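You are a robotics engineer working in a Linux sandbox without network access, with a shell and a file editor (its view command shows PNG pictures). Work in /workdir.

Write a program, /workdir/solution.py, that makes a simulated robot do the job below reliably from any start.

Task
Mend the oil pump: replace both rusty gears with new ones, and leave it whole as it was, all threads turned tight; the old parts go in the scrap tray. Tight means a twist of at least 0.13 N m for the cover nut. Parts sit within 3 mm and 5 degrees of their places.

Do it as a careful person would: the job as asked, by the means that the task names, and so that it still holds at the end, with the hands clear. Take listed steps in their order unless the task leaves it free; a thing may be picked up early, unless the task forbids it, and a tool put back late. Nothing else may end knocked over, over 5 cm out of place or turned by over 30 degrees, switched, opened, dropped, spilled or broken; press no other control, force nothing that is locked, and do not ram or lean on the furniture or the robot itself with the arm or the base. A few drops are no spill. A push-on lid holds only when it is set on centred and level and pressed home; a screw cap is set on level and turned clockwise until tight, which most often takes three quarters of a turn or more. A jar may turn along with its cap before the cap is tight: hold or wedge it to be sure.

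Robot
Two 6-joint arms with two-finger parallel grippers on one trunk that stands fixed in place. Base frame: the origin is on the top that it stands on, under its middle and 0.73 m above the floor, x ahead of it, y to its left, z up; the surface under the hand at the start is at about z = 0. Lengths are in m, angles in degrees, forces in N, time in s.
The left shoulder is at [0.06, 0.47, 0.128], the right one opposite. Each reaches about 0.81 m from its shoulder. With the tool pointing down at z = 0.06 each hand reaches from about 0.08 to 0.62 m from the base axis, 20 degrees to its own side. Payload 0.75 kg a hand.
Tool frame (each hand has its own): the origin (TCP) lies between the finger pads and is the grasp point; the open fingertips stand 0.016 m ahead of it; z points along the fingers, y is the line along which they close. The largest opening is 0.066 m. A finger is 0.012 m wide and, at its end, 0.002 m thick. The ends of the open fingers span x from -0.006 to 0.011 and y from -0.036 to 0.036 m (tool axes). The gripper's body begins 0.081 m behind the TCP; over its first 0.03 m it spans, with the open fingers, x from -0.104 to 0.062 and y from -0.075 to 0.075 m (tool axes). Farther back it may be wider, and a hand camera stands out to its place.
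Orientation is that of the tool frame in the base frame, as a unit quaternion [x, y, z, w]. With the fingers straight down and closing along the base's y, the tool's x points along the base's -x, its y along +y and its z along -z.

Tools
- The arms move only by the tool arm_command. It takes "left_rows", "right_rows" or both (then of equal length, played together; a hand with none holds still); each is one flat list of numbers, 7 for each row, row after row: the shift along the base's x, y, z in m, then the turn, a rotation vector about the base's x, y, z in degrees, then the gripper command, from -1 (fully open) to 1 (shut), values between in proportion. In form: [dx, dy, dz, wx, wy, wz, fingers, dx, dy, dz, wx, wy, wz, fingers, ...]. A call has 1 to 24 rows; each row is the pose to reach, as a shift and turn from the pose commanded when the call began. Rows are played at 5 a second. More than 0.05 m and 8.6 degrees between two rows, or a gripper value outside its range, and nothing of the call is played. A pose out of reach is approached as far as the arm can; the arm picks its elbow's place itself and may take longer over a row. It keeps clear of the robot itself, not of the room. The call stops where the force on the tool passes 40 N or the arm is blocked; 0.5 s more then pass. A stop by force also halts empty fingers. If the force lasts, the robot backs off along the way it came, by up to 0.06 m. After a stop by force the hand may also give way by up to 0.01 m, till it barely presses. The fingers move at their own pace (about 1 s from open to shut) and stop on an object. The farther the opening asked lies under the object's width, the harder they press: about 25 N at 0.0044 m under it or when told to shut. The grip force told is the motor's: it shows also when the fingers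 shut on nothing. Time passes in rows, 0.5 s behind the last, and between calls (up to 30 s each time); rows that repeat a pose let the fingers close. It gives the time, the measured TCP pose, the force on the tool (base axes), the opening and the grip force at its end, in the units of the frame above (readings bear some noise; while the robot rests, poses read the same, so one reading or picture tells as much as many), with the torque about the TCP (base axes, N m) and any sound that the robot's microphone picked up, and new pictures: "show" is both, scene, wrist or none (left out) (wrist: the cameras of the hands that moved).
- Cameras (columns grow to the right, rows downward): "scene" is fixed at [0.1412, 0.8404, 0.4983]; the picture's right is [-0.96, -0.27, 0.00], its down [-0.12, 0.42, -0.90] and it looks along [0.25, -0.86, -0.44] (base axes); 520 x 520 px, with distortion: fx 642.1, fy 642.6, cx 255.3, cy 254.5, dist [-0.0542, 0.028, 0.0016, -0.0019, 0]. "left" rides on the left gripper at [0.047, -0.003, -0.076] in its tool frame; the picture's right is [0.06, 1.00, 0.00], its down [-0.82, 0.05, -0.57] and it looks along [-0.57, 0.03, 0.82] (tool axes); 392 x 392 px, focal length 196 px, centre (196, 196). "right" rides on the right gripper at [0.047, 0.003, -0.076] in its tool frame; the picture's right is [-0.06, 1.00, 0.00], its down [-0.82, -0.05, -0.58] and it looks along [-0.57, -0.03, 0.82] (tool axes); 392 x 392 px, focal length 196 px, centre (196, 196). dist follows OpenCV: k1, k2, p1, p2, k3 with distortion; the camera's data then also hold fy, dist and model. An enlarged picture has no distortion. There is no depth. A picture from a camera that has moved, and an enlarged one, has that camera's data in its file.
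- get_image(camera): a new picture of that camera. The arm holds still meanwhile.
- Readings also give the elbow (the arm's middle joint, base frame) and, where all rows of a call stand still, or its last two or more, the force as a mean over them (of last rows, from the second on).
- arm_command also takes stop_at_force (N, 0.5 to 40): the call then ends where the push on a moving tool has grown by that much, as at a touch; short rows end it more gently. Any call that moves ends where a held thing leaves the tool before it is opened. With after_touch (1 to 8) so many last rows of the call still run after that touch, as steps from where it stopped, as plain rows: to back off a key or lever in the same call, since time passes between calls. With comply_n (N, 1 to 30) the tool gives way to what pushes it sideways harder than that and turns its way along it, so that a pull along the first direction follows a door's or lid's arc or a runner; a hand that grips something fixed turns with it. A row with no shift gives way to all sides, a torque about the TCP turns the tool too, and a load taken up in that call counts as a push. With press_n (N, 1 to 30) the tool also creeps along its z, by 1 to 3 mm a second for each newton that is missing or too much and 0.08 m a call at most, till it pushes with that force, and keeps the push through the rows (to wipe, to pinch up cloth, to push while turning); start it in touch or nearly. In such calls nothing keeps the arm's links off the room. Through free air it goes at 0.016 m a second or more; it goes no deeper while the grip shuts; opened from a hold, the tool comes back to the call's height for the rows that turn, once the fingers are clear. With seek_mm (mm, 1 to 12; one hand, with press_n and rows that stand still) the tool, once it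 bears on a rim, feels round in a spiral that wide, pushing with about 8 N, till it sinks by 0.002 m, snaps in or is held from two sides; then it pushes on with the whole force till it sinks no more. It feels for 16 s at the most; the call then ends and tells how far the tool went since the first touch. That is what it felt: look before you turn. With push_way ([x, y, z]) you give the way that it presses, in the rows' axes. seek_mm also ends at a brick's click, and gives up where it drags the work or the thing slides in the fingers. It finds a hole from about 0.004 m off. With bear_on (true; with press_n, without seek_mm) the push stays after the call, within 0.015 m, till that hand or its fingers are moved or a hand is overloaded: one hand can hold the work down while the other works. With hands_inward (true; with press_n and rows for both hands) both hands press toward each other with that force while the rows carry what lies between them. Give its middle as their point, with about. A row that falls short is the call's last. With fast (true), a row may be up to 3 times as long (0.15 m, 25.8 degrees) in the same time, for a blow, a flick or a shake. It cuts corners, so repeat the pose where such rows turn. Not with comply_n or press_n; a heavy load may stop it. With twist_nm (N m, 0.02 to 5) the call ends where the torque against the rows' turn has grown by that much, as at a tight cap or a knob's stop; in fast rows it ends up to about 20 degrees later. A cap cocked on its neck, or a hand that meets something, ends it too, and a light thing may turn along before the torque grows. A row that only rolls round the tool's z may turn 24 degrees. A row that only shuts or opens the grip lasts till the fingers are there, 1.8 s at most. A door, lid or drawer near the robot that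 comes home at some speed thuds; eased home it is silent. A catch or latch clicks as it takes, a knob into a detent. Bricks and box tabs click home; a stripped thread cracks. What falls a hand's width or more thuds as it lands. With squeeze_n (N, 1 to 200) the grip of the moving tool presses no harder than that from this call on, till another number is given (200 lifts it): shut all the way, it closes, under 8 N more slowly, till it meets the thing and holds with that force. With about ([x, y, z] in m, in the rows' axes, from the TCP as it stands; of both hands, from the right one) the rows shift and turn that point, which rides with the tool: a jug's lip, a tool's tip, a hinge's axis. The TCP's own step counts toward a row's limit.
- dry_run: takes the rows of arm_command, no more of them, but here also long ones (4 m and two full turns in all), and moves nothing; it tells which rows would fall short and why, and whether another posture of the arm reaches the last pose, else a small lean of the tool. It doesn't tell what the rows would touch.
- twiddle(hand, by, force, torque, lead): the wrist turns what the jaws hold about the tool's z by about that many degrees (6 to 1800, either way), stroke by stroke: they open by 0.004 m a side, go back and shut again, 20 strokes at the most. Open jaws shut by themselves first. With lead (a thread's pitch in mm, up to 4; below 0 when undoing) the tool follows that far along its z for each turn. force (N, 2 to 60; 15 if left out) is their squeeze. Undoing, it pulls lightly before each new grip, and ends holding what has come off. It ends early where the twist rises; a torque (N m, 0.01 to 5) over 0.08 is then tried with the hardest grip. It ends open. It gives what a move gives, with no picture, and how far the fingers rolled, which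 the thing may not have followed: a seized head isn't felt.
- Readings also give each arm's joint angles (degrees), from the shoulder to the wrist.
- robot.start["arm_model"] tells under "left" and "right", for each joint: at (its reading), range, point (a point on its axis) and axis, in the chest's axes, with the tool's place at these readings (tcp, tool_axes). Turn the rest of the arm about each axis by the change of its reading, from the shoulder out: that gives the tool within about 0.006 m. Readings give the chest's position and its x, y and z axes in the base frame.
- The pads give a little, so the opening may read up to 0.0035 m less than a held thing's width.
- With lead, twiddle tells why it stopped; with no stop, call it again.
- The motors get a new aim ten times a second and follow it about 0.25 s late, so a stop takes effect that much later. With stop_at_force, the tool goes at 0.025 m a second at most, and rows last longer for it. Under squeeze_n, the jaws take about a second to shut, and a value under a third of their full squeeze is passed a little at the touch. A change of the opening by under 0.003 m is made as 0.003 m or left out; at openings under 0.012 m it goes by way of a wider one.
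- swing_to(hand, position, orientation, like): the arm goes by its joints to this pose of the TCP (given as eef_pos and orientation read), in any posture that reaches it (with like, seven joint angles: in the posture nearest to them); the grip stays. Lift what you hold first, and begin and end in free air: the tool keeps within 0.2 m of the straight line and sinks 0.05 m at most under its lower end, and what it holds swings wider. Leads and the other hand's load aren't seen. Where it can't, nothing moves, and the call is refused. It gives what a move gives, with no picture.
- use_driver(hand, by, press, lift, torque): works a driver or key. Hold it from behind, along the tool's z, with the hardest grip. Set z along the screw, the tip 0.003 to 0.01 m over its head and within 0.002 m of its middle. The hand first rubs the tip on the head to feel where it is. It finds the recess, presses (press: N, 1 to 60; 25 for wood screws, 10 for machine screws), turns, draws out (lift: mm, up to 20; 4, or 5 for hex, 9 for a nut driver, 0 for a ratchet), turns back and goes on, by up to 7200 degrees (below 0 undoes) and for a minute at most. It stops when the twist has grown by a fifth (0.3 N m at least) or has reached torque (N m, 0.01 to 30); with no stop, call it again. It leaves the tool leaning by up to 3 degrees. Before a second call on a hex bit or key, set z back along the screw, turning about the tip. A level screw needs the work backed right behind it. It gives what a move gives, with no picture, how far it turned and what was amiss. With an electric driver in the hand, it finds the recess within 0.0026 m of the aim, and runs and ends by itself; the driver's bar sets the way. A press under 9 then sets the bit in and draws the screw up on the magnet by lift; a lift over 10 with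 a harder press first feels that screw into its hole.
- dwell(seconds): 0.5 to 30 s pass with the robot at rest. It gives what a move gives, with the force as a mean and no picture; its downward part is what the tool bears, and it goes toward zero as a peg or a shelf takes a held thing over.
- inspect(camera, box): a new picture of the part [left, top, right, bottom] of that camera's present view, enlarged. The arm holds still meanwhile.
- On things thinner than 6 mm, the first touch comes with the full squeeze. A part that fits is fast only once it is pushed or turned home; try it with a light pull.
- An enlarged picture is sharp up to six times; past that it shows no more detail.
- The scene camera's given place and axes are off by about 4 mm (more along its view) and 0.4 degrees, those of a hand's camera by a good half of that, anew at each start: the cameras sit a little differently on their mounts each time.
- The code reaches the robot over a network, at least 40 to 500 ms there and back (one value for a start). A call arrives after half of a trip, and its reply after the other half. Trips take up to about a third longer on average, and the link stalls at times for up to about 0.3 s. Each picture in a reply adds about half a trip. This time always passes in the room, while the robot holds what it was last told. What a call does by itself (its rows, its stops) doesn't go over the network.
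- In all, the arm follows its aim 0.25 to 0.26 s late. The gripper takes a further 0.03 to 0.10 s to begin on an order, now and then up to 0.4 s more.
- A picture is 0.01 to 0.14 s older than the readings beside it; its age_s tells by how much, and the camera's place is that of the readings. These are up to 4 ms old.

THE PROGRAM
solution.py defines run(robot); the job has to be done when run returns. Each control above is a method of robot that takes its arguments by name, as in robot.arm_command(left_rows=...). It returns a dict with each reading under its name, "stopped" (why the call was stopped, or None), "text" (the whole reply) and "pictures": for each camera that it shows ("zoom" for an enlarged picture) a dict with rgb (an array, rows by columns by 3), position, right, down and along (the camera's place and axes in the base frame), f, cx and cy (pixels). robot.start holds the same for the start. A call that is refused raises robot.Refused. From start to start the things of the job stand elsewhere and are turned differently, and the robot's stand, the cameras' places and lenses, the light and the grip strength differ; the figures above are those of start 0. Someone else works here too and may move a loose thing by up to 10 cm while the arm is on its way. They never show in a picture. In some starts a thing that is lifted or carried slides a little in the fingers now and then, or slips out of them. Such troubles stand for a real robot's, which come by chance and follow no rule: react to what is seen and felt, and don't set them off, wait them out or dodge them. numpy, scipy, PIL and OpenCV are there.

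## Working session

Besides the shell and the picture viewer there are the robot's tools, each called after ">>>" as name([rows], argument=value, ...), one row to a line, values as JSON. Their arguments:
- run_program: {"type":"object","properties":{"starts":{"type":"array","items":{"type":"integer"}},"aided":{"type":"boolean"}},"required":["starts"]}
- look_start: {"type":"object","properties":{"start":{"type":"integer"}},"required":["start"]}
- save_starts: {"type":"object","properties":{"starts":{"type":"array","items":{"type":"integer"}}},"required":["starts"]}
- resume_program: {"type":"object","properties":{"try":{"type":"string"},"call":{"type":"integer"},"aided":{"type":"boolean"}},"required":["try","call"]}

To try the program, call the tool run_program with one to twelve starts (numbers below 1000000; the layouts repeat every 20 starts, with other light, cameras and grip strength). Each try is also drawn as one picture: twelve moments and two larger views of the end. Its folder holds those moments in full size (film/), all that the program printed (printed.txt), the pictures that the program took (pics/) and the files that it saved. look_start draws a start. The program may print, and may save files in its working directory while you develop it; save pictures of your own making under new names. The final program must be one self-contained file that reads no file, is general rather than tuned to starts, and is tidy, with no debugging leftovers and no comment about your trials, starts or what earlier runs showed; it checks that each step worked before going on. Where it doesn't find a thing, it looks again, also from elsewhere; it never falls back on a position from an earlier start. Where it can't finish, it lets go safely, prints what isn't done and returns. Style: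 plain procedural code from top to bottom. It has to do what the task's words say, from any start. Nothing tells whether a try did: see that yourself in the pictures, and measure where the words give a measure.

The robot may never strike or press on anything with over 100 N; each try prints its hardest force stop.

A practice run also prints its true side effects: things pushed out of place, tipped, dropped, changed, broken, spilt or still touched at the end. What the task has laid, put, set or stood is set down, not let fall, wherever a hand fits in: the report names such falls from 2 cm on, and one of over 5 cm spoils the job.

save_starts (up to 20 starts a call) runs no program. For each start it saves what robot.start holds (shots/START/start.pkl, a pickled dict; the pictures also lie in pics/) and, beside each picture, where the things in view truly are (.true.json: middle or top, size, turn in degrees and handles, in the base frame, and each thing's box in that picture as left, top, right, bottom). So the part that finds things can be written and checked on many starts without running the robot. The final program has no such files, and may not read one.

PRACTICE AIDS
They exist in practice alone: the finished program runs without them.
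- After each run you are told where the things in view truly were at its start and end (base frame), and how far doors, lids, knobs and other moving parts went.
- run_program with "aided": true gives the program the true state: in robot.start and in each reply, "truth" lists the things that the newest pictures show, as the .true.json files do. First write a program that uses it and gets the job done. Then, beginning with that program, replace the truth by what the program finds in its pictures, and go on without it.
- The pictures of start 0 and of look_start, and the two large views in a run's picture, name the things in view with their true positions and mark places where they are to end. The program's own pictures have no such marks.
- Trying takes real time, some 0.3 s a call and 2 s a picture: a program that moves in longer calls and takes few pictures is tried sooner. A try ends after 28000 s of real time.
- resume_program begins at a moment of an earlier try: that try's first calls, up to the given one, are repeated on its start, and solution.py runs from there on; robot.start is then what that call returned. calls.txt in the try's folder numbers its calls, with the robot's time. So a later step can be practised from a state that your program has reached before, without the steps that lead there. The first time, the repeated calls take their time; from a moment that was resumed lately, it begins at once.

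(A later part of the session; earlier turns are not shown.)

```bash
cd /workdir && cat src/10_base.py src/20_shapes.py src/30_models.py
```

```text
"""Mend the oil pump: take it apart, scrap the rusty gears, fit new ones and close it tight.

All work is done in the pump's own frame: origin on the table under its middle, x along
it, z up. The hand cameras fit edge models of the parts, and each fit of the pump also
corrects what the arm believes about its own pose. Lengths are in m, angles in degrees.
"""
from contextlib import suppress
from types import SimpleNamespace

import cv2
import numpy as np
from numpy.linalg import inv, norm
from scipy.spatial import ConvexHull
from scipy.spatial.transform import Rotation

RAD = np.pi / 180

# Measures of the parts.
BODY_TOP = 0.052
COVER_HEIGHT = 0.014
COVER_TOP = BODY_TOP + COVER_HEIGHT
STUD_X = 0.049
STUD_TOP = 0.0808
BORE_X = 0.0153
GEAR_SEAT = 0.012
GEAR_FACE = 0.040
GEAR_HEIGHT = 0.054
NUT_HEIGHT = 0.0119
NUT_FREE = 0.075
PITCH = 0.0015
TIGHT = 0.13
TRAY_FLOOR = 0.004
TRAY_HEIGHT = 0.035

# Measures of the robot.
OPEN = 0.066
TIP = 0.0163
WRIST_ROOM = 150
FRICTION = np.array([0.135, 0.66, 0.38, 0.18, 0.17, 0.19])
TURNING_JOINTS = [0, 1, 3, 4, 5, 6]


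class Stuck(Exception):
    """The job cannot be carried on."""


class Lost(Exception):
    """A part is not where it should be, or has left the hand."""


# ---------------------------------------------------------------- poses

def frame(shift=(0, 0, 0), turn=(0, 0, 0)):
    """Pose matrix from a shift and a rotation vector."""
    pose = np.eye(4)
    pose[:3, :3] = cv2.Rodrigues(np.asarray(turn, float) * RAD)[0]
    pose[:3, 3] = shift
    return pose


def flat(x, y, z=0.0, yaw=0.0):
    return frame((x, y, z), (0, 0, yaw))


def from_axes(origin, axes):
    pose = frame(origin)
    pose[:3, :3] = Rotation.from_matrix(np.transpose(axes)).as_matrix()
    return pose


def apply(pose, points):
    return np.asarray(points, float) @ pose[:3, :3].T + pose[:3, 3]


def turn_of(pose):
    return Rotation.from_matrix(pose[:3, :3]).as_rotvec(degrees=True)


def twist_of(pose):
    return np.r_[pose[:3, 3], turn_of(pose)]


def gap(goal, pose):
    """Shift and turn, in the outer frame's axes, that take pose to goal."""
    return np.r_[goal[:3, 3] - pose[:3, 3], turn_of(goal[:3, :3] @ pose[:3, :3].T)]


def nudged(pose, shift, turn=(0, 0, 0)):
    """The pose shifted, and turned about its own origin, in the outer frame's axes."""
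    moved = frame(turn=turn) @ pose
    moved[:3, 3] = pose[:3, 3] + shift
    return moved


def raised(pose, height):
    return nudged(pose, (0, 0, height))


def yaw_of(pose):
    return np.arctan2(pose[1, 0] - pose[0, 1], pose[0, 0] + pose[1, 1]) / RAD


def tilt_of(pose):
    return np.arccos(np.clip(pose[2, 2], -1, 1)) / RAD


def slant_of(tool):
    """How far the fingers point away from straight down."""
    return 180 - tilt_of(tool)


def wrapped(angle, period=360):
    return (angle + period / 2) % period - period / 2


def hand_down(point, heading, lean=0.0):
    """Tool pose with its camera looking toward heading, the fingers leaning that way."""
    return flat(*point, heading) @ frame(turn=(0, 180 - lean, 0))


def heading_of(tool):
    return np.arctan2(-tool[0, 1], tool[1, 1]) / RAD


def about(place):
    """Matrix that turns a twist about the outer frame's origin into one about place's own axes."""
    back = inv(place)
    change = np.kron(np.eye(2), back[:3, :3])
    change[:3, 3:] = np.cross(back[:3, 3], back[:3, :3].T).T * RAD
    return change


def apart(pose, other):
    """Distance of two poses as seen from above."""
    return norm(pose[:2, 3] - other[:2, 3])


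def spread(shift, turn):
    """Covariance of a pose from its standard deviations."""
    return np.diag(np.r_[np.broadcast_to(shift, 3), np.broadcast_to(turn, 3)] ** 2)


# ---------------------------------------------------------------- shapes
# An edge sample is a row: point (3), tangent (3), kind. A solid is a stack of half spaces.

PLAIN, BLUE = 0, 1


def line(start, end, count, kind=PLAIN):
    start, end = np.array(start, float), np.array(end, float)
    steps = (np.arange(count)[:, None] + 0.5) / count
    tangent = (end - start) / norm(end - start)
    return np.c_[start + (end - start) * steps, np.tile([*tangent, kind], (count, 1))]


def circle(x, y, z, radius, count, kind=PLAIN):
    angle = (np.arange(count) + 0.5) * 2 * np.pi / count
    cos, sin, ones = np.cos(angle), np.sin(angle), np.ones(count)
    return np.c_[x + radius * cos, y + radius * sin, z * ones, -sin, cos, 0 * ones, kind * ones]


def outline(corners, z, pitch, kind=PLAIN):
    return np.vstack([line([*a, z], [*b, z], max(1, round(norm(b - a) / pitch)), kind)
                      for a, b in zip(corners, np.roll(corners, -1, 0))])


def ngon(x, y, radius, count=12, first=0.0):
    angle = (first + np.arange(count) * 360 / count) * RAD
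    return np.c_[x + radius * np.cos(angle), y + radius * np.sin(angle)]


def rectangle(half_x, half_y):
    return np.array([[1, 1], [-1, 1], [-1, -1], [1, -1]]) * [half_x, half_y]


def rounded(half_x, half_y, radius, facets):
    angle = (90 * np.arange(4)[:, None] + np.linspace(0, 90, facets + 1)) * RAD
    arcs = radius * np.stack([np.cos(angle), np.sin(angle)], -1)
    return (rectangle(half_x - radius, half_y - radius)[:, None] + arcs).reshape(-1, 2)


def prism(corners, low, high):
    sides = np.roll(corners, -1, 0) - corners
    normals = np.c_[sides[:, 1], -sides[:, 0]] / norm(sides, axis=1)[:, None]
    walls = np.c_[normals, np.zeros(len(normals)), -(normals * corners).sum(1)]
    return np.vstack([walls, [0, 0, 1, -high], [0, 0, -1, low]])


def hull(points):
    return np.unique(ConvexHull(points).equations.round(6), axis=0)


def placed(solids, pose):
    back = inv(pose)
    return [solid @ back for solid in solids]


def moved_edges(edges, pose):
    return np.c_[apply(pose, edges[:, :3]), edges[:, 3:6] @ pose[:3, :3].T, edges[:, 6]]


def faces(edges, eye):
    """Which samples of an anticlockwise outline lie on walls that face the eye."""
    return (np.c_[edges[:, 4], -edges[:, 3]] * (eye[:2] - edges[:, :2])).sum(1) > 0


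def flanks(x, y, low, high, radius, eye, count):
    """The two lines that bound an upright cylinder as seen from the eye."""
    toward = eye[:2] - (x, y)
    side = np.arccos(min(1, radius / norm(toward)))
    angles = np.arctan2(toward[1], toward[0]) + np.array([side, -side])
    feet = np.c_[x + radius * np.cos(angles), y + radius * np.sin(angles)]
    return np.vstack([line([*foot, low], [*foot, high], count) for foot in feet])


def hidden(points, eye, solids):
    """Which points have a solid between them and the eye."""
    result = np.zeros(len(points), bool)
    for solid in solids:
        near = points @ solid[:, :3].T + solid[:, 3] + 0.0004
        far = solid[:, :3] @ eye + solid[:, 3] + 0.0004
        crossing = near / (near - far + 1e-12)
        enter = np.where((near > 0) & (far <= 0), crossing, 0).max(1)
        leave = np.where((near <= 0) & (far > 0), crossing, 1).min(1)
        result |= (leave > enter) & ~((near > 0) & (far > 0)).any(1)
    return result


def room(points, solids):
    """How far, at least, each point is from the nearest solid."""
    return np.min([(points @ solid[:, :3].T + solid[:, 3]).max(-1) for solid in solids], axis=0)



# ---------------------------------------------------------------- models of the things
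# A model gives the edge samples that can be seen from an eye point, in the thing's own frame.

BODY = rounded(0.0631, 0.0272, 0.020, 5)
PLATE = rectangle(0.0923, 0.0482)
BOLTS = rectangle(0.0823, 0.0382)
HEXAGON = ngon(0, 0, 0.00987, 6, 30)
TRAY_RIM = rounded(0.085, 0.060, 0.012, 3)
TOOTH = np.array([[11.08, -1.34], [13.9, -1.38], [17.12, -0.8], [17.12, 0.8], [13.9, 1.38], [11.08, 1.34]]) / 1000
TEETH = [flat(0, 0, 0, 36 * k) for k in range(10)]
OTHER_END = frame((0, 0, GEAR_HEIGHT), (180, 0, 0))
GEAR_RIM = np.vstack([TOOTH @ tooth[:2, :2].T for tooth in TEETH])
FINGER_LINES = np.array([[[7.31, 0.01, 16.43], [-1.63, -0.09, 16.2]],
                         [[-1.93, -0.11, 15.91], [-24.03, 6.07, -44.46]],
                         [[7.57, 2.36, 16.2], [15.9, 20.21, -25.0]],
                         [[1.32, 1.89, -1.8], [-10.47, 5.07, -34.51]]]) / 1000
FINGER_CORNERS = np.array([[8.5, -1, 17], [-3, -1, 17], [8.5, 3, 17], [-3, 3, 17],
                           [-31, 6, -60], [-31, 45, -60], [24, 45, -60], [24, 6, -60]]) / 1000

STUD_SOLIDS = [prism(ngon(x, 0, 0.005), 0, STUD_TOP) for x in (STUD_X, -STUD_X)]
PUMP_SOLIDS = [prism(BODY, 0, BODY_TOP - 0.001), *STUD_SOLIDS,
               *[prism(ngon(*bolt, 0.005), 0, 0.012) for bolt in BOLTS],
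               prism(rectangle(0.011, 0.014) + (0, 0.042), 0.018, 0.042),
               prism(rectangle(0.009, 0.011) + (-0.0345, -0.038), 0.016, 0.034)]
COVER_SOLIDS = [prism(BODY, 0, COVER_HEIGHT)]
NUT_SOLIDS = [prism(HEXAGON, 0, 0.010), prism(ngon(0, 0, 0.0078), 0, NUT_HEIGHT)]
FLANGE_SOLID = prism(ngon(0, 0, 0.011, 24), -0.0003, 0.0015)
GEAR_SOLIDS = [prism(ngon(0, 0, 0.006), 0.001, 0.053), prism(ngon(0, 0, 0.0112, 20), 0.0145, 0.039),
               *[prism(rectangle(0.0168, 0.0014), 0.015, 0.039) @ tooth for tooth in TEETH[:5]]]
TRAY_SOLIDS = [prism(rectangle(*half) + side * np.array(middle), 0, TRAY_HEIGHT) for side in (1, -1)
               for half, middle in (((0.085, 0.002), (0, 0.058)), ((0.002, 0.060), (0.083, 0)))]
ROBOT_SOLIDS = [prism(ngon(0, 0, 0.045), 0, 1), prism(ngon(0, 0, 0.06), 0, 0.03),
                *[prism(ngon(0.06, y, 0.07), 0, 0.2) for y in (0.47, -0.47)]]
FINGER_RIBS = np.vstack([line(FINGER_CORNERS[tip], FINGER_CORNERS[root], 20)[:, :3]
                         for tip, root in ((0, 7), (1, 4), (2, 6), (3, 5))])
HAND_BODY = np.vstack([*[outline(rectangle(0.083, 0.075) - (0.021, 0), z, 0.02) for z in (-0.081, -0.111)],
                       outline(rectangle(0.025, 0.025) + (0.052, 0), -0.058, 0.015),
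                       circle(0, 0, -0.2, 0.05, 12)])[:, :3]


def hand_points(width):
    finger = np.minimum(FINGER_RIBS + (0, width / 2, 0), 0.075)
    return np.vstack([finger, finger * [1, -1, 1], HAND_BODY])


def finger_edges(width):
    edges = np.vstack([line(a + 0.12 * (b - a), b - 0.08 * (b - a), count)
                       for (a, b), count in zip(FINGER_LINES, (6, 30, 24, 12))])
    edges[:, 1] += width / 2
    return np.vstack([edges, edges * [1, -1, 1, 1, -1, 1, 1]])


def finger_solids(width):
    return [hull((FINGER_CORNERS + [0, width / 2, 0]) * [1, side, 1]) for side in (1, -1)]


def unhidden(edges, eye, solids):
    return edges[~hidden(edges[:, :3], eye, solids)]


PLATE_FOOT, PLATE_RIM = (outline(PLATE, z, 0.0045, BLUE) for z in (0.0004, 0.0052))
BODY_FOOT = outline(BODY, 0.0056, 0.004, BLUE)
PUMP_MARKS = np.vstack([outline(BODY, BODY_TOP, 0.0035),
                        *[circle(*bolt, 0.0075, 0.00725, 16, BLUE) for bolt in BOLTS],
                        *[circle(x, 0, STUD_TOP, 0.0038, 16) for x in (STUD_X, -STUD_X)]])
BORE_RIMS = np.vstack([rim[rim[:, 0] * x > 0.002 * BORE_X] for x in (BORE_X, -BORE_X)
                       for rim in [circle(x, 0, 0.0514, 0.01815, 48)]])
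COVER_FOOT = outline(BODY, 0, 0.004)
COVER_MARKS = np.vstack([outline(rounded(0.0633, 0.02735, 0.0203, 5), COVER_HEIGHT, 0.003),
                         *[circle(side * x, 0, z, radius, 18) for side in (1, -1) for x, z, radius in (
                             (BORE_X, COVER_HEIGHT, 0.00775), (BORE_X, 0.0127, 0.00625),
                             (STUD_X, COVER_HEIGHT, 0.00685), (STUD_X, 0.0127, 0.00535))]])
NUT_MARKS = np.vstack([circle(0, 0, NUT_HEIGHT, 0.007925, 28), circle(0, 0, NUT_HEIGHT, 0.0057, 20),
                       circle(0, 0, 0.0012, 0.01086, 32), outline(HEXAGON, 0.0109, 0.0025),
                       *[line([*corner, 0.004], [*corner, 0.0095], 3) for corner in HEXAGON]])
NUT_FLANKS = np.vstack([line([*corner, 0.0028], [*corner, 0.0107], 4) for corner in HEXAGON])
NUT_FOOT = np.vstack([circle(0, 0, 0, 0.01086, 40), circle(0, 0, 0, 0.00587, 14), circle(0, 0, 0.0006, 0.00525, 14)])
NUT_FLATS = np.vstack([outline(HEXAGON, z, 0.004) for z in (0.004, 0.008)])
GEAR_END = np.vstack([outline(GEAR_RIM, GEAR_FACE, 0.002), circle(0, 0, GEAR_HEIGHT, 0.00463, 18),
                      circle(0, 0, 0.0526, 0.00604, 18), circle(0, 0, GEAR_FACE, 0.00604, 18)])
GEAR_TIPS = np.vstack([moved_edges(line([0.0181, y, 0.016], [0.0181, y, 0.037], 5), tooth)
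                       for tooth in TEETH for y in (0.00075, -0.00075)])


def pump_edges(eye):
    return unhidden(np.vstack([PLATE_FOOT[faces(PLATE_FOOT, eye)], PLATE_RIM[~faces(PLATE_RIM, eye)],
                               BODY_FOOT[faces(BODY_FOOT, eye)], PUMP_MARKS]), eye, PUMP_SOLIDS)


def open_pump_edges(eye):
    return np.vstack([pump_edges(eye), unhidden(BORE_RIMS, eye, STUD_SOLIDS)])


def closed_pump_edges(eye):
    lid = flat(0, 0, BODY_TOP)
    top = moved_edges(COVER_MARKS[np.abs(np.abs(COVER_MARKS[:, 0]) - STUD_X) ** 2
                                  + COVER_MARKS[:, 1] ** 2 > 0.008 ** 2], lid)
    return np.vstack([unhidden(pump_edges(eye), eye, placed(COVER_SOLIDS, lid)),
                      unhidden(top, eye, STUD_SOLIDS)])


def cover_edges(eye):
    return np.vstack([COVER_MARKS, COVER_FOOT[faces(COVER_FOOT, eye)]])


def nut_edges(eye):
    if eye[2] > 0.5 * norm(eye):
        return unhidden(NUT_MARKS, eye, NUT_SOLIDS)
    edges = unhidden(np.vstack([NUT_MARKS, NUT_FLANKS, NUT_FOOT]), eye, [*NUT_SOLIDS, FLANGE_SOLID])
    return np.vstack([NUT_FOOT, edges[edges[:, 2] > 0.002]]) if eye[2] < -0.8 * norm(eye) else edges


def gear_edges(eye):
    edges = [GEAR_TIPS]
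    for end in GEAR.ends:
        local = apply(end, eye)
        rise = (local[2] - GEAR_FACE) / norm(local - (0, 0, GEAR_FACE))
        if rise > -0.6:
            stub = flanks(0, 0, 0.041, 0.052, 0.00604, local, 6)
            edges.append(moved_edges(np.vstack([GEAR_END[::1 if rise > 0.45 else 4], stub]), end))
    return unhidden(np.vstack(edges), eye, GEAR_SOLIDS)


def tray_edges(eye):
    return outline(TRAY_RIM, TRAY_HEIGHT, 0.005)


def lowest(kind, pose):
    return apply(pose, kind.corners)[:, 2].min()


def resting(kind, tilt, bearings, phases):
    """Poses in which a thing, tilted so far about its middle, touches the ground round the origin."""
    poses = [flat(0, 0, 0, bearing) @ frame(turn=(0, tilt, 0)) @ flat(0, 0, -kind.height / 2, phase)
             for bearing in bearings for phase in phases]
    return [raised(pose, -lowest(kind, pose)) for pose in poses]


def upright(kind):
    return resting(kind, 0, [0], range(0, kind.period, kind.yaw_step))


def stances(kind):
    """For each way in which a thing can lie on level ground, its poses."""
    return [upright(kind), *[resting(kind, *fall) for fall in kind.falls]]


def tumbled(kind, top):
    """For each tilt at which a thing can come to rest on others, its poses at heights up to top."""
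    phases = np.arange(0, kind.period, 1.4 * kind.yaw_step)
    leaning = [resting(kind, tilt, range(0, 360, step), phases)
               for tilt, step in ((15, 60), (30, 30), (47, 24), (67, 15))]
    return [[raised(pose, height) for height in np.arange(0, top, 0.016) for pose in poses]
            for poses in stances(kind) + leaning]


def rims(*levels):
    return np.vstack([np.c_[rim, np.full(len(rim), z)] for rim, z in levels])


def holds_at(pad, height, headings, *leans):
    """For each lean of the fingers, the thing's poses in the tool's frame that put pad on its axis at height."""
    return {lean: [frame(pad) @ inv(hand_down((0, 0, height + 0.003 * abs(np.sin(lean * RAD))), heading, lean))
                   for heading in headings] for lean in leans}


# How each kind of thing is found and held. Its shape repeats after period, and for each of its
# ends; falls are the other ways in which it can lie; a fit counts from sure on. The fingers pause
# for a last look at hover short of the grip. It finds its guides on the pump from play off. Its
# weight lowers the hand by sag.
NUT = SimpleNamespace(
    name="nut", edges=nut_edges, solids=NUT_SOLIDS, height=NUT_HEIGHT,
    corners=rims((ngon(0, 0, 0.0108), 0), (HEXAGON, 0.011)),
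    period=60, ends=[np.eye(4)], falls=[(90, range(0, 360, 12), [0]), (180, [0], range(0, 60, 15))],
    yaw_step=15, step=0.001, blur=1.0, seen_from=0.11, sure=0.36,
    pad=(0.0022, 0, 0.012), hover=0.003, opening=0.034, width=0.0161, play=0.0013, sag=0.0)
GEAR = SimpleNamespace(
    name="gear", edges=gear_edges, solids=GEAR_SOLIDS, height=GEAR_HEIGHT,
    corners=rims((ngon(0, 0, 0.005, 10), 0), (ngon(0, 0, 0.018, 10), 0.014),
                 (ngon(0, 0, 0.018, 10), GEAR_FACE), (ngon(0, 0, 0.005, 10), GEAR_HEIGHT)),
    period=36, ends=[np.eye(4), OTHER_END], falls=[(90, range(0, 180, 10), (0, 18))],
    yaw_step=9, step=0.0012, blur=0.9, seen_from=0.17, sure=0.26,
    pad=(0.002, 0, 0.0125), hover=0.003, opening=0.024, width=0.0112, play=0.0013, sag=0.002)
COVER = SimpleNamespace(
    name="cover", edges=cover_edges, solids=COVER_SOLIDS, height=COVER_HEIGHT,
    corners=rims(*[(outline(BODY, 0, 0.02)[:, :2], z) for z in (0, COVER_HEIGHT)]),
    period=180, ends=[np.eye(4)], falls=[],
    yaw_step=6, step=0.003, blur=1.3, seen_from=0.2, sure=0.36,
    pad=(0.0027, 0, 0.0125), hover=0.012, opening=OPEN, width=0.0539, play=0.0024, sag=0.005)
TRAY = SimpleNamespace(
    name="scrap tray", edges=tray_edges, solids=TRAY_SOLIDS, height=TRAY_HEIGHT,
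    corners=rims((TRAY_RIM, 0), (TRAY_RIM, TRAY_HEIGHT)), period=180, ends=[np.eye(4)], falls=[],
    yaw_step=6, step=0.004, blur=1.5, seen_from=0.24, sure=0.45)
NUT.holds = {**holds_at(NUT.pad, 0.008, range(30, 360, 60), 0),
             **holds_at(NUT.pad, 0.0065, range(30, 360, 60), 20, -20, 34, -34),
             **holds_at(NUT.pad, 0.004, range(0, 360, 60), 70, -70, 88, -88),
             **holds_at(NUT.pad, 0.002, range(30, 360, 60), 147, -147)}
GEAR.holds = holds_at(GEAR.pad, 0.0468, range(0, 360, 18), 0, 15, -15, 30, -25, 45, -45, 55, -50)
COVER.holds = holds_at(COVER.pad, 0.007, (0, 180), 0, 15, -15)
```

```bash
cd /workdir && cat src/70_plan.py src/60_look.py
```

```text
# ---------------------------------------------------------------- choosing places and ways

CRUISE = 0.094


def on_pump(pose):
    return room(pose[None, :3, 3] * [1, 1, 0], PUMP_SOLIDS[:1])[0] < 0.001


def on_stud(thing):
    x, y, z = thing.pose[:3, 3]
    return (thing.kind is NUT and np.hypot(abs(x) - STUD_X, y) < 0.003
            and z < NUT_FREE + 0.0025 and tilt_of(thing.pose) < 6)


def fallen(thing):
    return min(tilt_of(thing.pose @ end) for end in thing.kind.ends) > 25


def cramp(shop, arm, pose, width, thing=None):
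    """How closely the hand, at a pose, comes to things: 0 is roomy, infinite is touching."""
    own = hand_points(width)
    points = apply(pose, own)
    solids = PUMP_SOLIDS + placed(ROBOT_SOLIDS, footing(arm)) + solids_of(shop, [thing])
    share = np.minimum(room(points, solids), points[:, 2]) / np.minimum(0.001 + 0.12 * (TIP - own[:, 2]), 0.015)
    if share.min() < 0:
        return np.inf
    over_tall = (on_map(shop.tall, points) + 0.015)[points[:, 2] < 0.28].max(initial=0)
    return 10 * max(0, 1 - share.min()) ** 2 + (over_tall / 0.02) ** 2


def strain(arm, pose):
    """How awkward a pose is for an arm: 0 is easy, infinite is out of reach."""
    if norm(pose[:2, 3] - apply(footing(arm), arm.pivots[0])[:2]) > 0.72:
        return np.inf
    joints = readings_for(arm, pose)
    if joints is None or joints[2] < 32 or min(*(joints - arm.limits[:, 0]), *(arm.limits[:, 1] - joints)) < 12:
        return np.inf
    return norm([max(0, 70 - joints[2]) / 20, joints[3] / 45, max(0, 30 - abs(joints[4])) / 12, joints[5] / 150]) ** 2


def cruising(pose, thing=None, hold=None):
    """The pose raised until the hand, and a thing held so, clear the pump."""
    points = np.vstack([hand_points(0), *([apply(hold, thing.kind.corners)] if thing else [])])
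    return raised(pose, max(0, CRUISE - apply(pose, points)[:, 2].min()))


def hovering(kind, place, hold):
    """Where the hand pauses for a last look at a thing; a gear is approached along its shaft."""
    short = kind.hover + 0.007 * np.sin(tilt_of(place) * RAD)
    return (place @ flat(0, 0, short) if kind is GEAR else raised(place, short)) @ inv(hold)


def effort(shop, arm, place, thing, hold):
    """What it costs to bring the hand down on a place with a thing held so."""
    pose = place @ inv(hold)
    if slant_of(pose) > 57:
        return np.inf
    cost = strain(arm, cruising(pose, thing, hold))
    if cost == np.inf or strain(arm, pose) == np.inf:
        return np.inf
    stops = pose, hovering(thing.kind, place, hold)
    return cost + max(cramp(shop, arm, stop, thing.kind.opening, thing) for stop in stops)


def failures(thing, pose):
    """How often the hand has failed to grip a thing from about this pose."""
    return sum(norm(gap(pose, tried) * [1000, 1000, 1000, 1, 1, 1]) < 12 for tried in thing.tries)


def choose_place(shop, arm, thing, hold, places):
    """The easiest of some places for a thing held so, with its cost; earlier ones are preferred."""
    scale = max(50, 0.7 * len(places))
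    costs = [effort(shop, arm, place, thing, hold) + rank / scale for rank, place in enumerate(places)]
    return (min(costs), places[int(np.argmin(costs))]) if places else (np.inf, None)


def choose_grip(shop, thing, places):
    """The arm and the hold with which a thing is best taken and brought to one of places(arm)."""
    kind, best = thing.kind, (np.inf,)
    for arm in sorted(shop.arms, key=lambda arm: arm is not shop.busy):
        goals = places(arm)
        for lean in [0] if on_stud(thing) else kind.holds:
            least = abs(lean) / 15 + 0.5 * (arm is not shop.busy)
            options = [(pose, hold) for pose in (thing.pose @ end for end in kind.ends) for hold in kind.holds[lean]
                       if least < best[0] and abs((pose @ inv(hold))[2, 1]) < 0.35]
            costs = [least + effort(shop, arm, pose, thing, hold) + 3 * failures(thing, pose @ inv(hold))
                     for pose, hold in options]
            for index in np.argsort(costs)[:2]:
                pose, hold = options[index]
                if costs[index] < best[0]:
                    cost = costs[index] + choose_place(shop, arm, thing, hold, goals)[0]
                    best = min(best, (cost, arm, pose, hold), key=lambda option: option[0])
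    if best[0] == np.inf:
        raise Lost(f"no hand can get at the {kind.name}")
    _, arm, thing.pose, hold = best
    return arm, hold


def free_places(shop, arm, thing):
    """Roomy places on the bare table within an arm's reach, the nearest to the pump first.

    A fallen nut is too low to be turned upright in one go: it is tipped till it topples the right way.
    """
    solids, shoulder = solids_of(shop, [thing]), apply(footing(arm), arm.pivots[0])
    sole, places = np.vstack([thing.kind.corners * (1, share, 0) for share in (1, 0)]) + (0, 0, 0.005), []
    for point in lattice([0.3, 0.3, 0], 0.015):
        far = norm(point[:2] - shoulder[:2])
        if not 0.2 < far < 0.54 or apply(inv(footing(arm)), point)[0] < 0.06:
            continue
        for yaw in range(0, thing.kind.period, 90):
            points = apply(flat(*point, yaw), sole)
            space = min(-on_map(shop.clutter, points).max(), room(points, solids).min())
            if space > 0.012:
                cost = norm(point) + 6 * max(0, 0.035 - space) + 2 * max(0, far - 0.48) + yaw / 3000
                places.append((cost, flat(*point, yaw)))
    best = [place for _, place in sorted(places, key=lambda place: place[0])[:24:2]]
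    if thing.kind is NUT and fallen(thing):
        return [place @ pose for tilt in ((34, 50) if tilt_of(thing.pose) < 135 else (111,))
                for pose in resting(NUT, tilt, range(0, 360, 60), range(0, 360, 30)) for place in best[::3]]
    return [place @ flat(0, 0, 0, yaw) for place in best for yaw in range(0, 360, max(60, thing.kind.period))]


def fly(shop, arm, goal, speed=0.18):
    """Take the hand up, across and down to a pose, by way of open space if it would come close to things."""
    here = tool_pose(arm)
    if apart(here, goal) > 0.015 or norm(gap(goal, here)[3:]) > 25:
        start, end = (cruising(pose, arm.load, arm.hold) for pose in (here, goal))
        way = [start, end]
        cramps = [cramp(shop, arm, tool_pose(arm, joints), arm.width, arm.load)
                  for joints in straight_path(arm, start, end, speed)]
        if max(cramps) > max(cramps[0], cramps[-1]) + 3:
            middle = apply(inv(footing(arm)), (start[:3, 3] + end[:3, 3]) / 2)
            hub = apply(footing(arm), (0.22, middle[1], max(start[2, 3], end[2, 3])))
            way[1:1] = [nudged(pose, hub - pose[:3, 3]) for pose in (start, end)]
    else:
        way = []
    for stop, following in zip(way, way[1:] + [goal]):
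        if min(norm(gap(stop, other) * [1000, 1000, 250, 1, 1, 1]) for other in (tool_pose(arm), following)) > 2:
            move(arm, stop, speed)
    if goal[2, 3] < CRUISE:
        speed /= 2
    if move(arm, goal, speed)["stopped"]:
        move(arm, goal, speed / 2)
    if norm(gap(goal, tool_pose(arm))[:3]) > 0.025:
        raise Stuck(f"the {arm.name} arm is held up")


def stand_by(shop, arm):
    side = np.sign(arm.pivots[0, 1])
    fly(shop, arm, footing(arm) @ hand_down((0.27, 0.44 * side, 0.28), -30 * side), 0.22)


def travel(shop, arm, goal):
    """Take a hand to a pose, with the other one out of the way."""
    if shop.busy is not arm:
        stand_by(shop, shop.busy)
        shop.busy = arm
    fly(shop, arm, goal)


def go_and_see(shop, point, distance, arms):
    """Point a hand's camera at a point from above; gives the arm, or None if none can."""
    options = []
    for arm in arms:
        for heading in range(0, 360, 30):
            for lean in (0, 20):
                pose = hand_down(point, heading, lean) @ frame((0, 0, -distance))
                cost = strain(arm, pose) + lean / 15 + (arm is not shop.busy)
                if cost < np.inf:
                    cost += cramp(shop, arm, pose, OPEN) + abs(wrapped(heading - heading_of(tool_pose(arm)))) / 180
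                    options.append((cost, arm, pose))
    cost, arm, pose = min(options, key=lambda option: option[0], default=(np.inf, None, None))
    if cost == np.inf:
        return None
    if not arm.load:
        open_to(arm, OPEN)
    travel(shop, arm, pose)
    return arm


# ---------------------------------------------------------------- looking

WHOLE, UPPER_LEFT, UPPER_RIGHT = (0, 0, 392, 392), (0, 0, 220, 220), (172, 0, 392, 220)
AHEAD = (48, 0, 344, 296)
STANDING = spread([0.02, 0.02, 0.0005], [0.2, 0.2, 30])
LOOSE = spread([0.02, 0.02, 0.008], [4, 4, 30])
ON_STUD = spread([0.0005, 0.0005, 0.002], [0.5, 0.5, 30])
CELL = 0.004
CELLS = lattice([0.6, 0.6, 0], CELL).reshape(301, 301, 3)


def look(arm, box=AHEAD):
    """An enlarged picture of the hand camera, with the camera's believed pose."""
    view = view_of(arm.robot.inspect(camera=arm.name, box=[int(v) for v in box])["pictures"]["zoom"])
    take_reading(arm, view.told @ inv(arm.told_mount), arm.joints)
    view.pose = tool_pose(arm) @ arm.mount
    view.fingers = placed(finger_solids(arm.width), inv(arm.mount))
    for side in (1, -1):
        corners = apply(inv(arm.mount), (FINGER_CORNERS + [0, arm.width / 2, 0]) * [1, side, 1])
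        cv2.fillConvexPoly(view.clear, cv2.convexHull(project(view, corners).astype(np.int32)), 0)
    return view


def look_at(arm, thing, margin, place=None):
    """A picture of a thing, or of a place where it may be, and of a margin round it."""
    points = apply(inv(tool_pose(arm) @ arm.mount) @ (thing.pose if place is None else place), thing.kind.corners)
    pixels = project(arm.lens, points)
    size = int(np.clip(np.ptp(pixels, axis=0).max() + 2 * margin * arm.lens.focal / points[:, 2].mean(), 80, 392))
    corner = np.clip((pixels.min(0) + pixels.max(0) - size) // 2, 0, 392 - size)
    return look(arm, (*corner, *(corner + size)))


def calibrate_mount(arm, view):
    """Find how the camera sits on the hand from where it sees the fingers."""
    edges = finger_edges(arm.width)
    expected = inv(arm.told_mount)
    start, _ = best_match(view, lambda eye: edges, [expected], lattice([0.008] * 3, 0.0008))
    pose, _, found = fit_model(view, lambda eye: edges, expected, spread(0.01, 0.02), start=start,
                               widths=(2, 1.4, 1, 0.7))
    if found > 0.55:
        arm.mount = inv(pose)
    return found > 0.55


def sight(arm, view, model, place, doubt, solids, start, widths, sure):
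    """Fit a model that should stand at place, give or take doubt, and correct the arm's belief by it.

    Gives where the model stands, or None if the picture does not show it.
    """
    slopes = about(place) @ error_slopes(arm)
    before = slopes @ arm.doubt @ slopes.T + doubt
    seen, after, found = fit_model(view, model, inv(view.pose) @ place, before, solids, start, widths)
    if found < sure:
        return None
    gain = arm.doubt @ slopes.T @ inv(before)
    for _ in range(3):
        miss = twist_of(inv(place) @ tool_pose(arm) @ arm.mount @ seen)
        arm.errors -= gain @ miss
        place = place @ frame(*(doubt @ inv(before) @ miss).reshape(2, 3))
    arm.doubt -= gain @ (before - after) @ gain.T
    view.pose = tool_pose(arm) @ arm.mount
    return place


def solids_of(shop, but=()):
    return [solid for thing in shop.things if not any(thing is other for other in but)
            for solid in placed(thing.kind.solids, thing.pose)]


def sight_pump(shop, arm, view):
    """Fit the pump in a picture; tells whether it was there."""
    on = norm(shop.cover.pose[:3, 3] - (0, 0, BODY_TOP)) < 0.003
    model = closed_pump_edges if on else open_pump_edges
    expected = inv(view.pose)
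    solids = view.fingers + placed(solids_of(shop, [shop.cover] * int(on)), expected)
    slopes = error_slopes(arm)
    start = None
    if np.trace((slopes @ arm.doubt @ slopes.T)[:2, :2]) > 0.003 ** 2:
        poses = [expected @ flat(0, 0, z, yaw) for z in (-0.01, 0, 0.01) for yaw in (-5, -2.5, 0, 2.5, 5)]
        start, _ = best_match(view, model, poses, lattice([0.05, 0.05, 0], 0.0025) @ expected[:3, :3].T, solids, 2.0)
    widths = (4, 3, 2, 1.4, 1, 0.7)
    return sight(arm, view, model, np.eye(4), np.zeros((6, 6)), solids, start, widths, 0.38) is not None


def recognise(shop, arm, thing, span, doubt=None):
    """Measure a thing that should be within span of its place; tells whether it is."""
    kind, view = thing.kind, look_at(arm, thing, span + 0.004)
    doubt, back = thing.doubt if doubt is None else doubt, inv(view.pose)
    solids = view.fingers + placed(PUMP_SOLIDS + solids_of(shop, [thing]), back)
    steps = min(kind.period / 2, 120 * span / np.abs(kind.corners[:, :2]).max()) // kind.yaw_step
    poses = [back @ raised(thing.pose @ flat(0, 0, 0, yaw), z) for z in (-span / 3, 0, span / 3)
             for yaw in np.arange(-steps, steps + 1) * kind.yaw_step]
    start, _ = best_match(view, kind.edges, poses, lattice([span, span, 0], span / 16) @ back[:3, :3].T, solids, 2.0)
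    pose = sight(arm, view, kind.edges, thing.pose, doubt, solids, start, (3, 2, 1.4, 1), kind.sure)
    if pose is not None:
        thing.pose = pose
    return pose is not None


def colours_of(view, thing, points):
    return sample(view.image, project(view, apply(inv(view.pose) @ thing.pose, points))[None])[0]


def looks_rusty(view, gear):
    return np.median(blueness(colours_of(view, gear, circle(0, 0, 0.034, 0.008, 40)[:, :3]))) < -0.14


def brass_share(view, nut):
    """How much of what should be a nut's flange or flats has the colour of brass."""
    eye = (inv(nut.pose) @ view.pose)[:3, 3]
    skin = circle(0, 0, 0, 0.0088, 24) if eye[2] < -0.5 * norm(eye) else NUT_FLATS[faces(NUT_FLATS, eye)]
    red, green, blue = colours_of(view, nut, skin[:, :3] * (0.8, 0.8, 1)).T if len(skin) else np.zeros(3)
    return np.mean((green > 1.12 * blue) & (red < 1.6 * green))


def likely_parts(view, thing):
    """The view; for a thing of the colour of brass or rust, only what has that colour."""
    if thing.kind is not NUT and not thing.rusty:
        return view
    warm = cv2.dilate((blueness(view.image) < -0.1).astype(np.uint8), np.ones((11, 11), np.uint8))
    return SimpleNamespace(**{**vars(view), "clear": view.clear * warm, "tensors": {}})


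def measure_hold(arm):
    """Find how the load sits in the fingers; it may have slid or swung between them."""
    load, kind = arm.load, arm.load.kind
    view, camera, pad = look_at(arm, load, 0.012), inv(arm.mount), frame(kind.pad)
    fits = [fit_model(view, kind.edges, camera @ arm.hold, spread(0.002, 1.5), view.fingers,
                      widths=(5, 4, 3, 2, 1.4, 1))]
    if fits[0][2] < kind.sure + 0.15:
        shifts = lattice([0.008, 0.001, 0.008], 0.0005) @ arm.mount[:3, :3]
        spins = [flat(0, 0, 0, yaw) for yaw in ((-12, 0, 12) if kind is GEAR else (0,))]
        swung = [camera @ pad @ frame(turn=(0, tilt, 0)) @ inv(pad) @ arm.hold for tilt in range(-90, 91, 5)]
        matches = [best_match(view, kind.edges, [pose @ spin for spin in spins], shifts, view.fingers, 2.0, 80)
                   for pose in swung]
        fits += [fit_model(view, kind.edges, start, spread(0.002, 4), view.fingers, widths=(3, 2, 1.4, 1))
                 for start, _ in sorted(matches, key=lambda match: -match[1])[:5]]
    pose, _, found = max(fits, key=lambda fit: fit[2])
    if found > kind.sure:
        arm.hold = arm.mount @ pose
        load.pose = tool_pose(arm) @ arm.hold
    return found > kind.sure


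def search(view, model, poses, centre, span, step, blur):
    """The best match on each tile of the table around centre, as (score, pose), best first."""
    back, tile = inv(view.pose), 32 * step
    shifts = lattice([tile / 2, tile / 2, 0], step) @ back[:3, :3].T
    hits = []
    for middle in lattice([span + tile / 2, span + tile / 2, 0], tile) + (*centre, 0):
        tried = back @ flat(*middle) @ np.array(poses)
        pixels = project(view, tried[:, None, :3, 3] + shifts[::7])
        shown = (sample(view.clear, pixels) * (tried[:, 2:3, 3] > 0.03)).any(1)
        if shown.any():
            pose, score = best_match(view, model, tried[shown], shifts, blur=blur, most=100)
            hits.append((score, view.pose @ pose))
    return sorted(hits, key=lambda hit: -hit[0])


def levelled(pose):
    return flat(*pose[:2, 3], 0, yaw_of(pose))


def detect(view, kind, poses, taken, solids=(), centre=None, span=0.3, slack=1):
    """Things of a kind that are near one of the poses, away from the taken places, as (quality, pose)."""
    centre = view.pose[:2, 3] if centre is None else centre
    hits = [(score, pose) for score, pose in search(view, kind.edges, poses, centre, span, kind.step, kind.blur)
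            if score > 0.1 and all(apart(pose, other) > 0.015 for other in taken)]
    doubt, solids = slack ** 2 * spread([0.003, 0.003, 0.006], [2, 2, 8]), placed(solids, inv(view.pose))
    results = []
    for score, pose in hits[:4]:
        pose, _, found = fit_model(view, kind.edges, inv(view.pose) @ pose, doubt, view.fingers + solids,
                                   widths=(2,) * (slack - 1) + (1.4, 1, 0.7))
        found *= len(visible(view, kind.edges, pose, view.fingers)) / len(kind.edges(inv(pose)[:3, 3]))
        if found > 0.8 * kind.sure:
            results.append((found * score, view.pose @ pose))
    return sorted(results, key=lambda result: -result[0])


def bare_table(view):
    """Which cells of the table a picture shows as part of its largest plain patch."""
    tensor = edge_tensor(view, 1.3)
    plain = (tensor[..., 0] + tensor[..., 2] < 0.25) * view.clear
    plain = cv2.morphologyEx(plain, cv2.MORPH_OPEN, np.ones((7, 7), np.uint8))
    _, patches, sizes, _ = cv2.connectedComponentsWithStats(plain, connectivity=4)
    largest = (patches == 1 + sizes[1:, cv2.CC_STAT_AREA].argmax()).astype(np.uint8)
    pixels = project(view, apply(inv(view.pose), CELLS))
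    return (sample(largest, pixels) > 0) & in_picture(view, pixels)


def depth_into(cells):
    """For each cell, how far inside the marked cells it lies; below zero, how far outside."""
    inside, outside = (cv2.distanceTransform(mask.astype(np.uint8), cv2.DIST_L2, 5) for mask in (cells, ~cells))
    return (inside - outside) * CELL


def on_map(values, points):
    return sample(values, (points[None, :, :2] - CELLS[0, 0, :2]) / CELL)[0]
```

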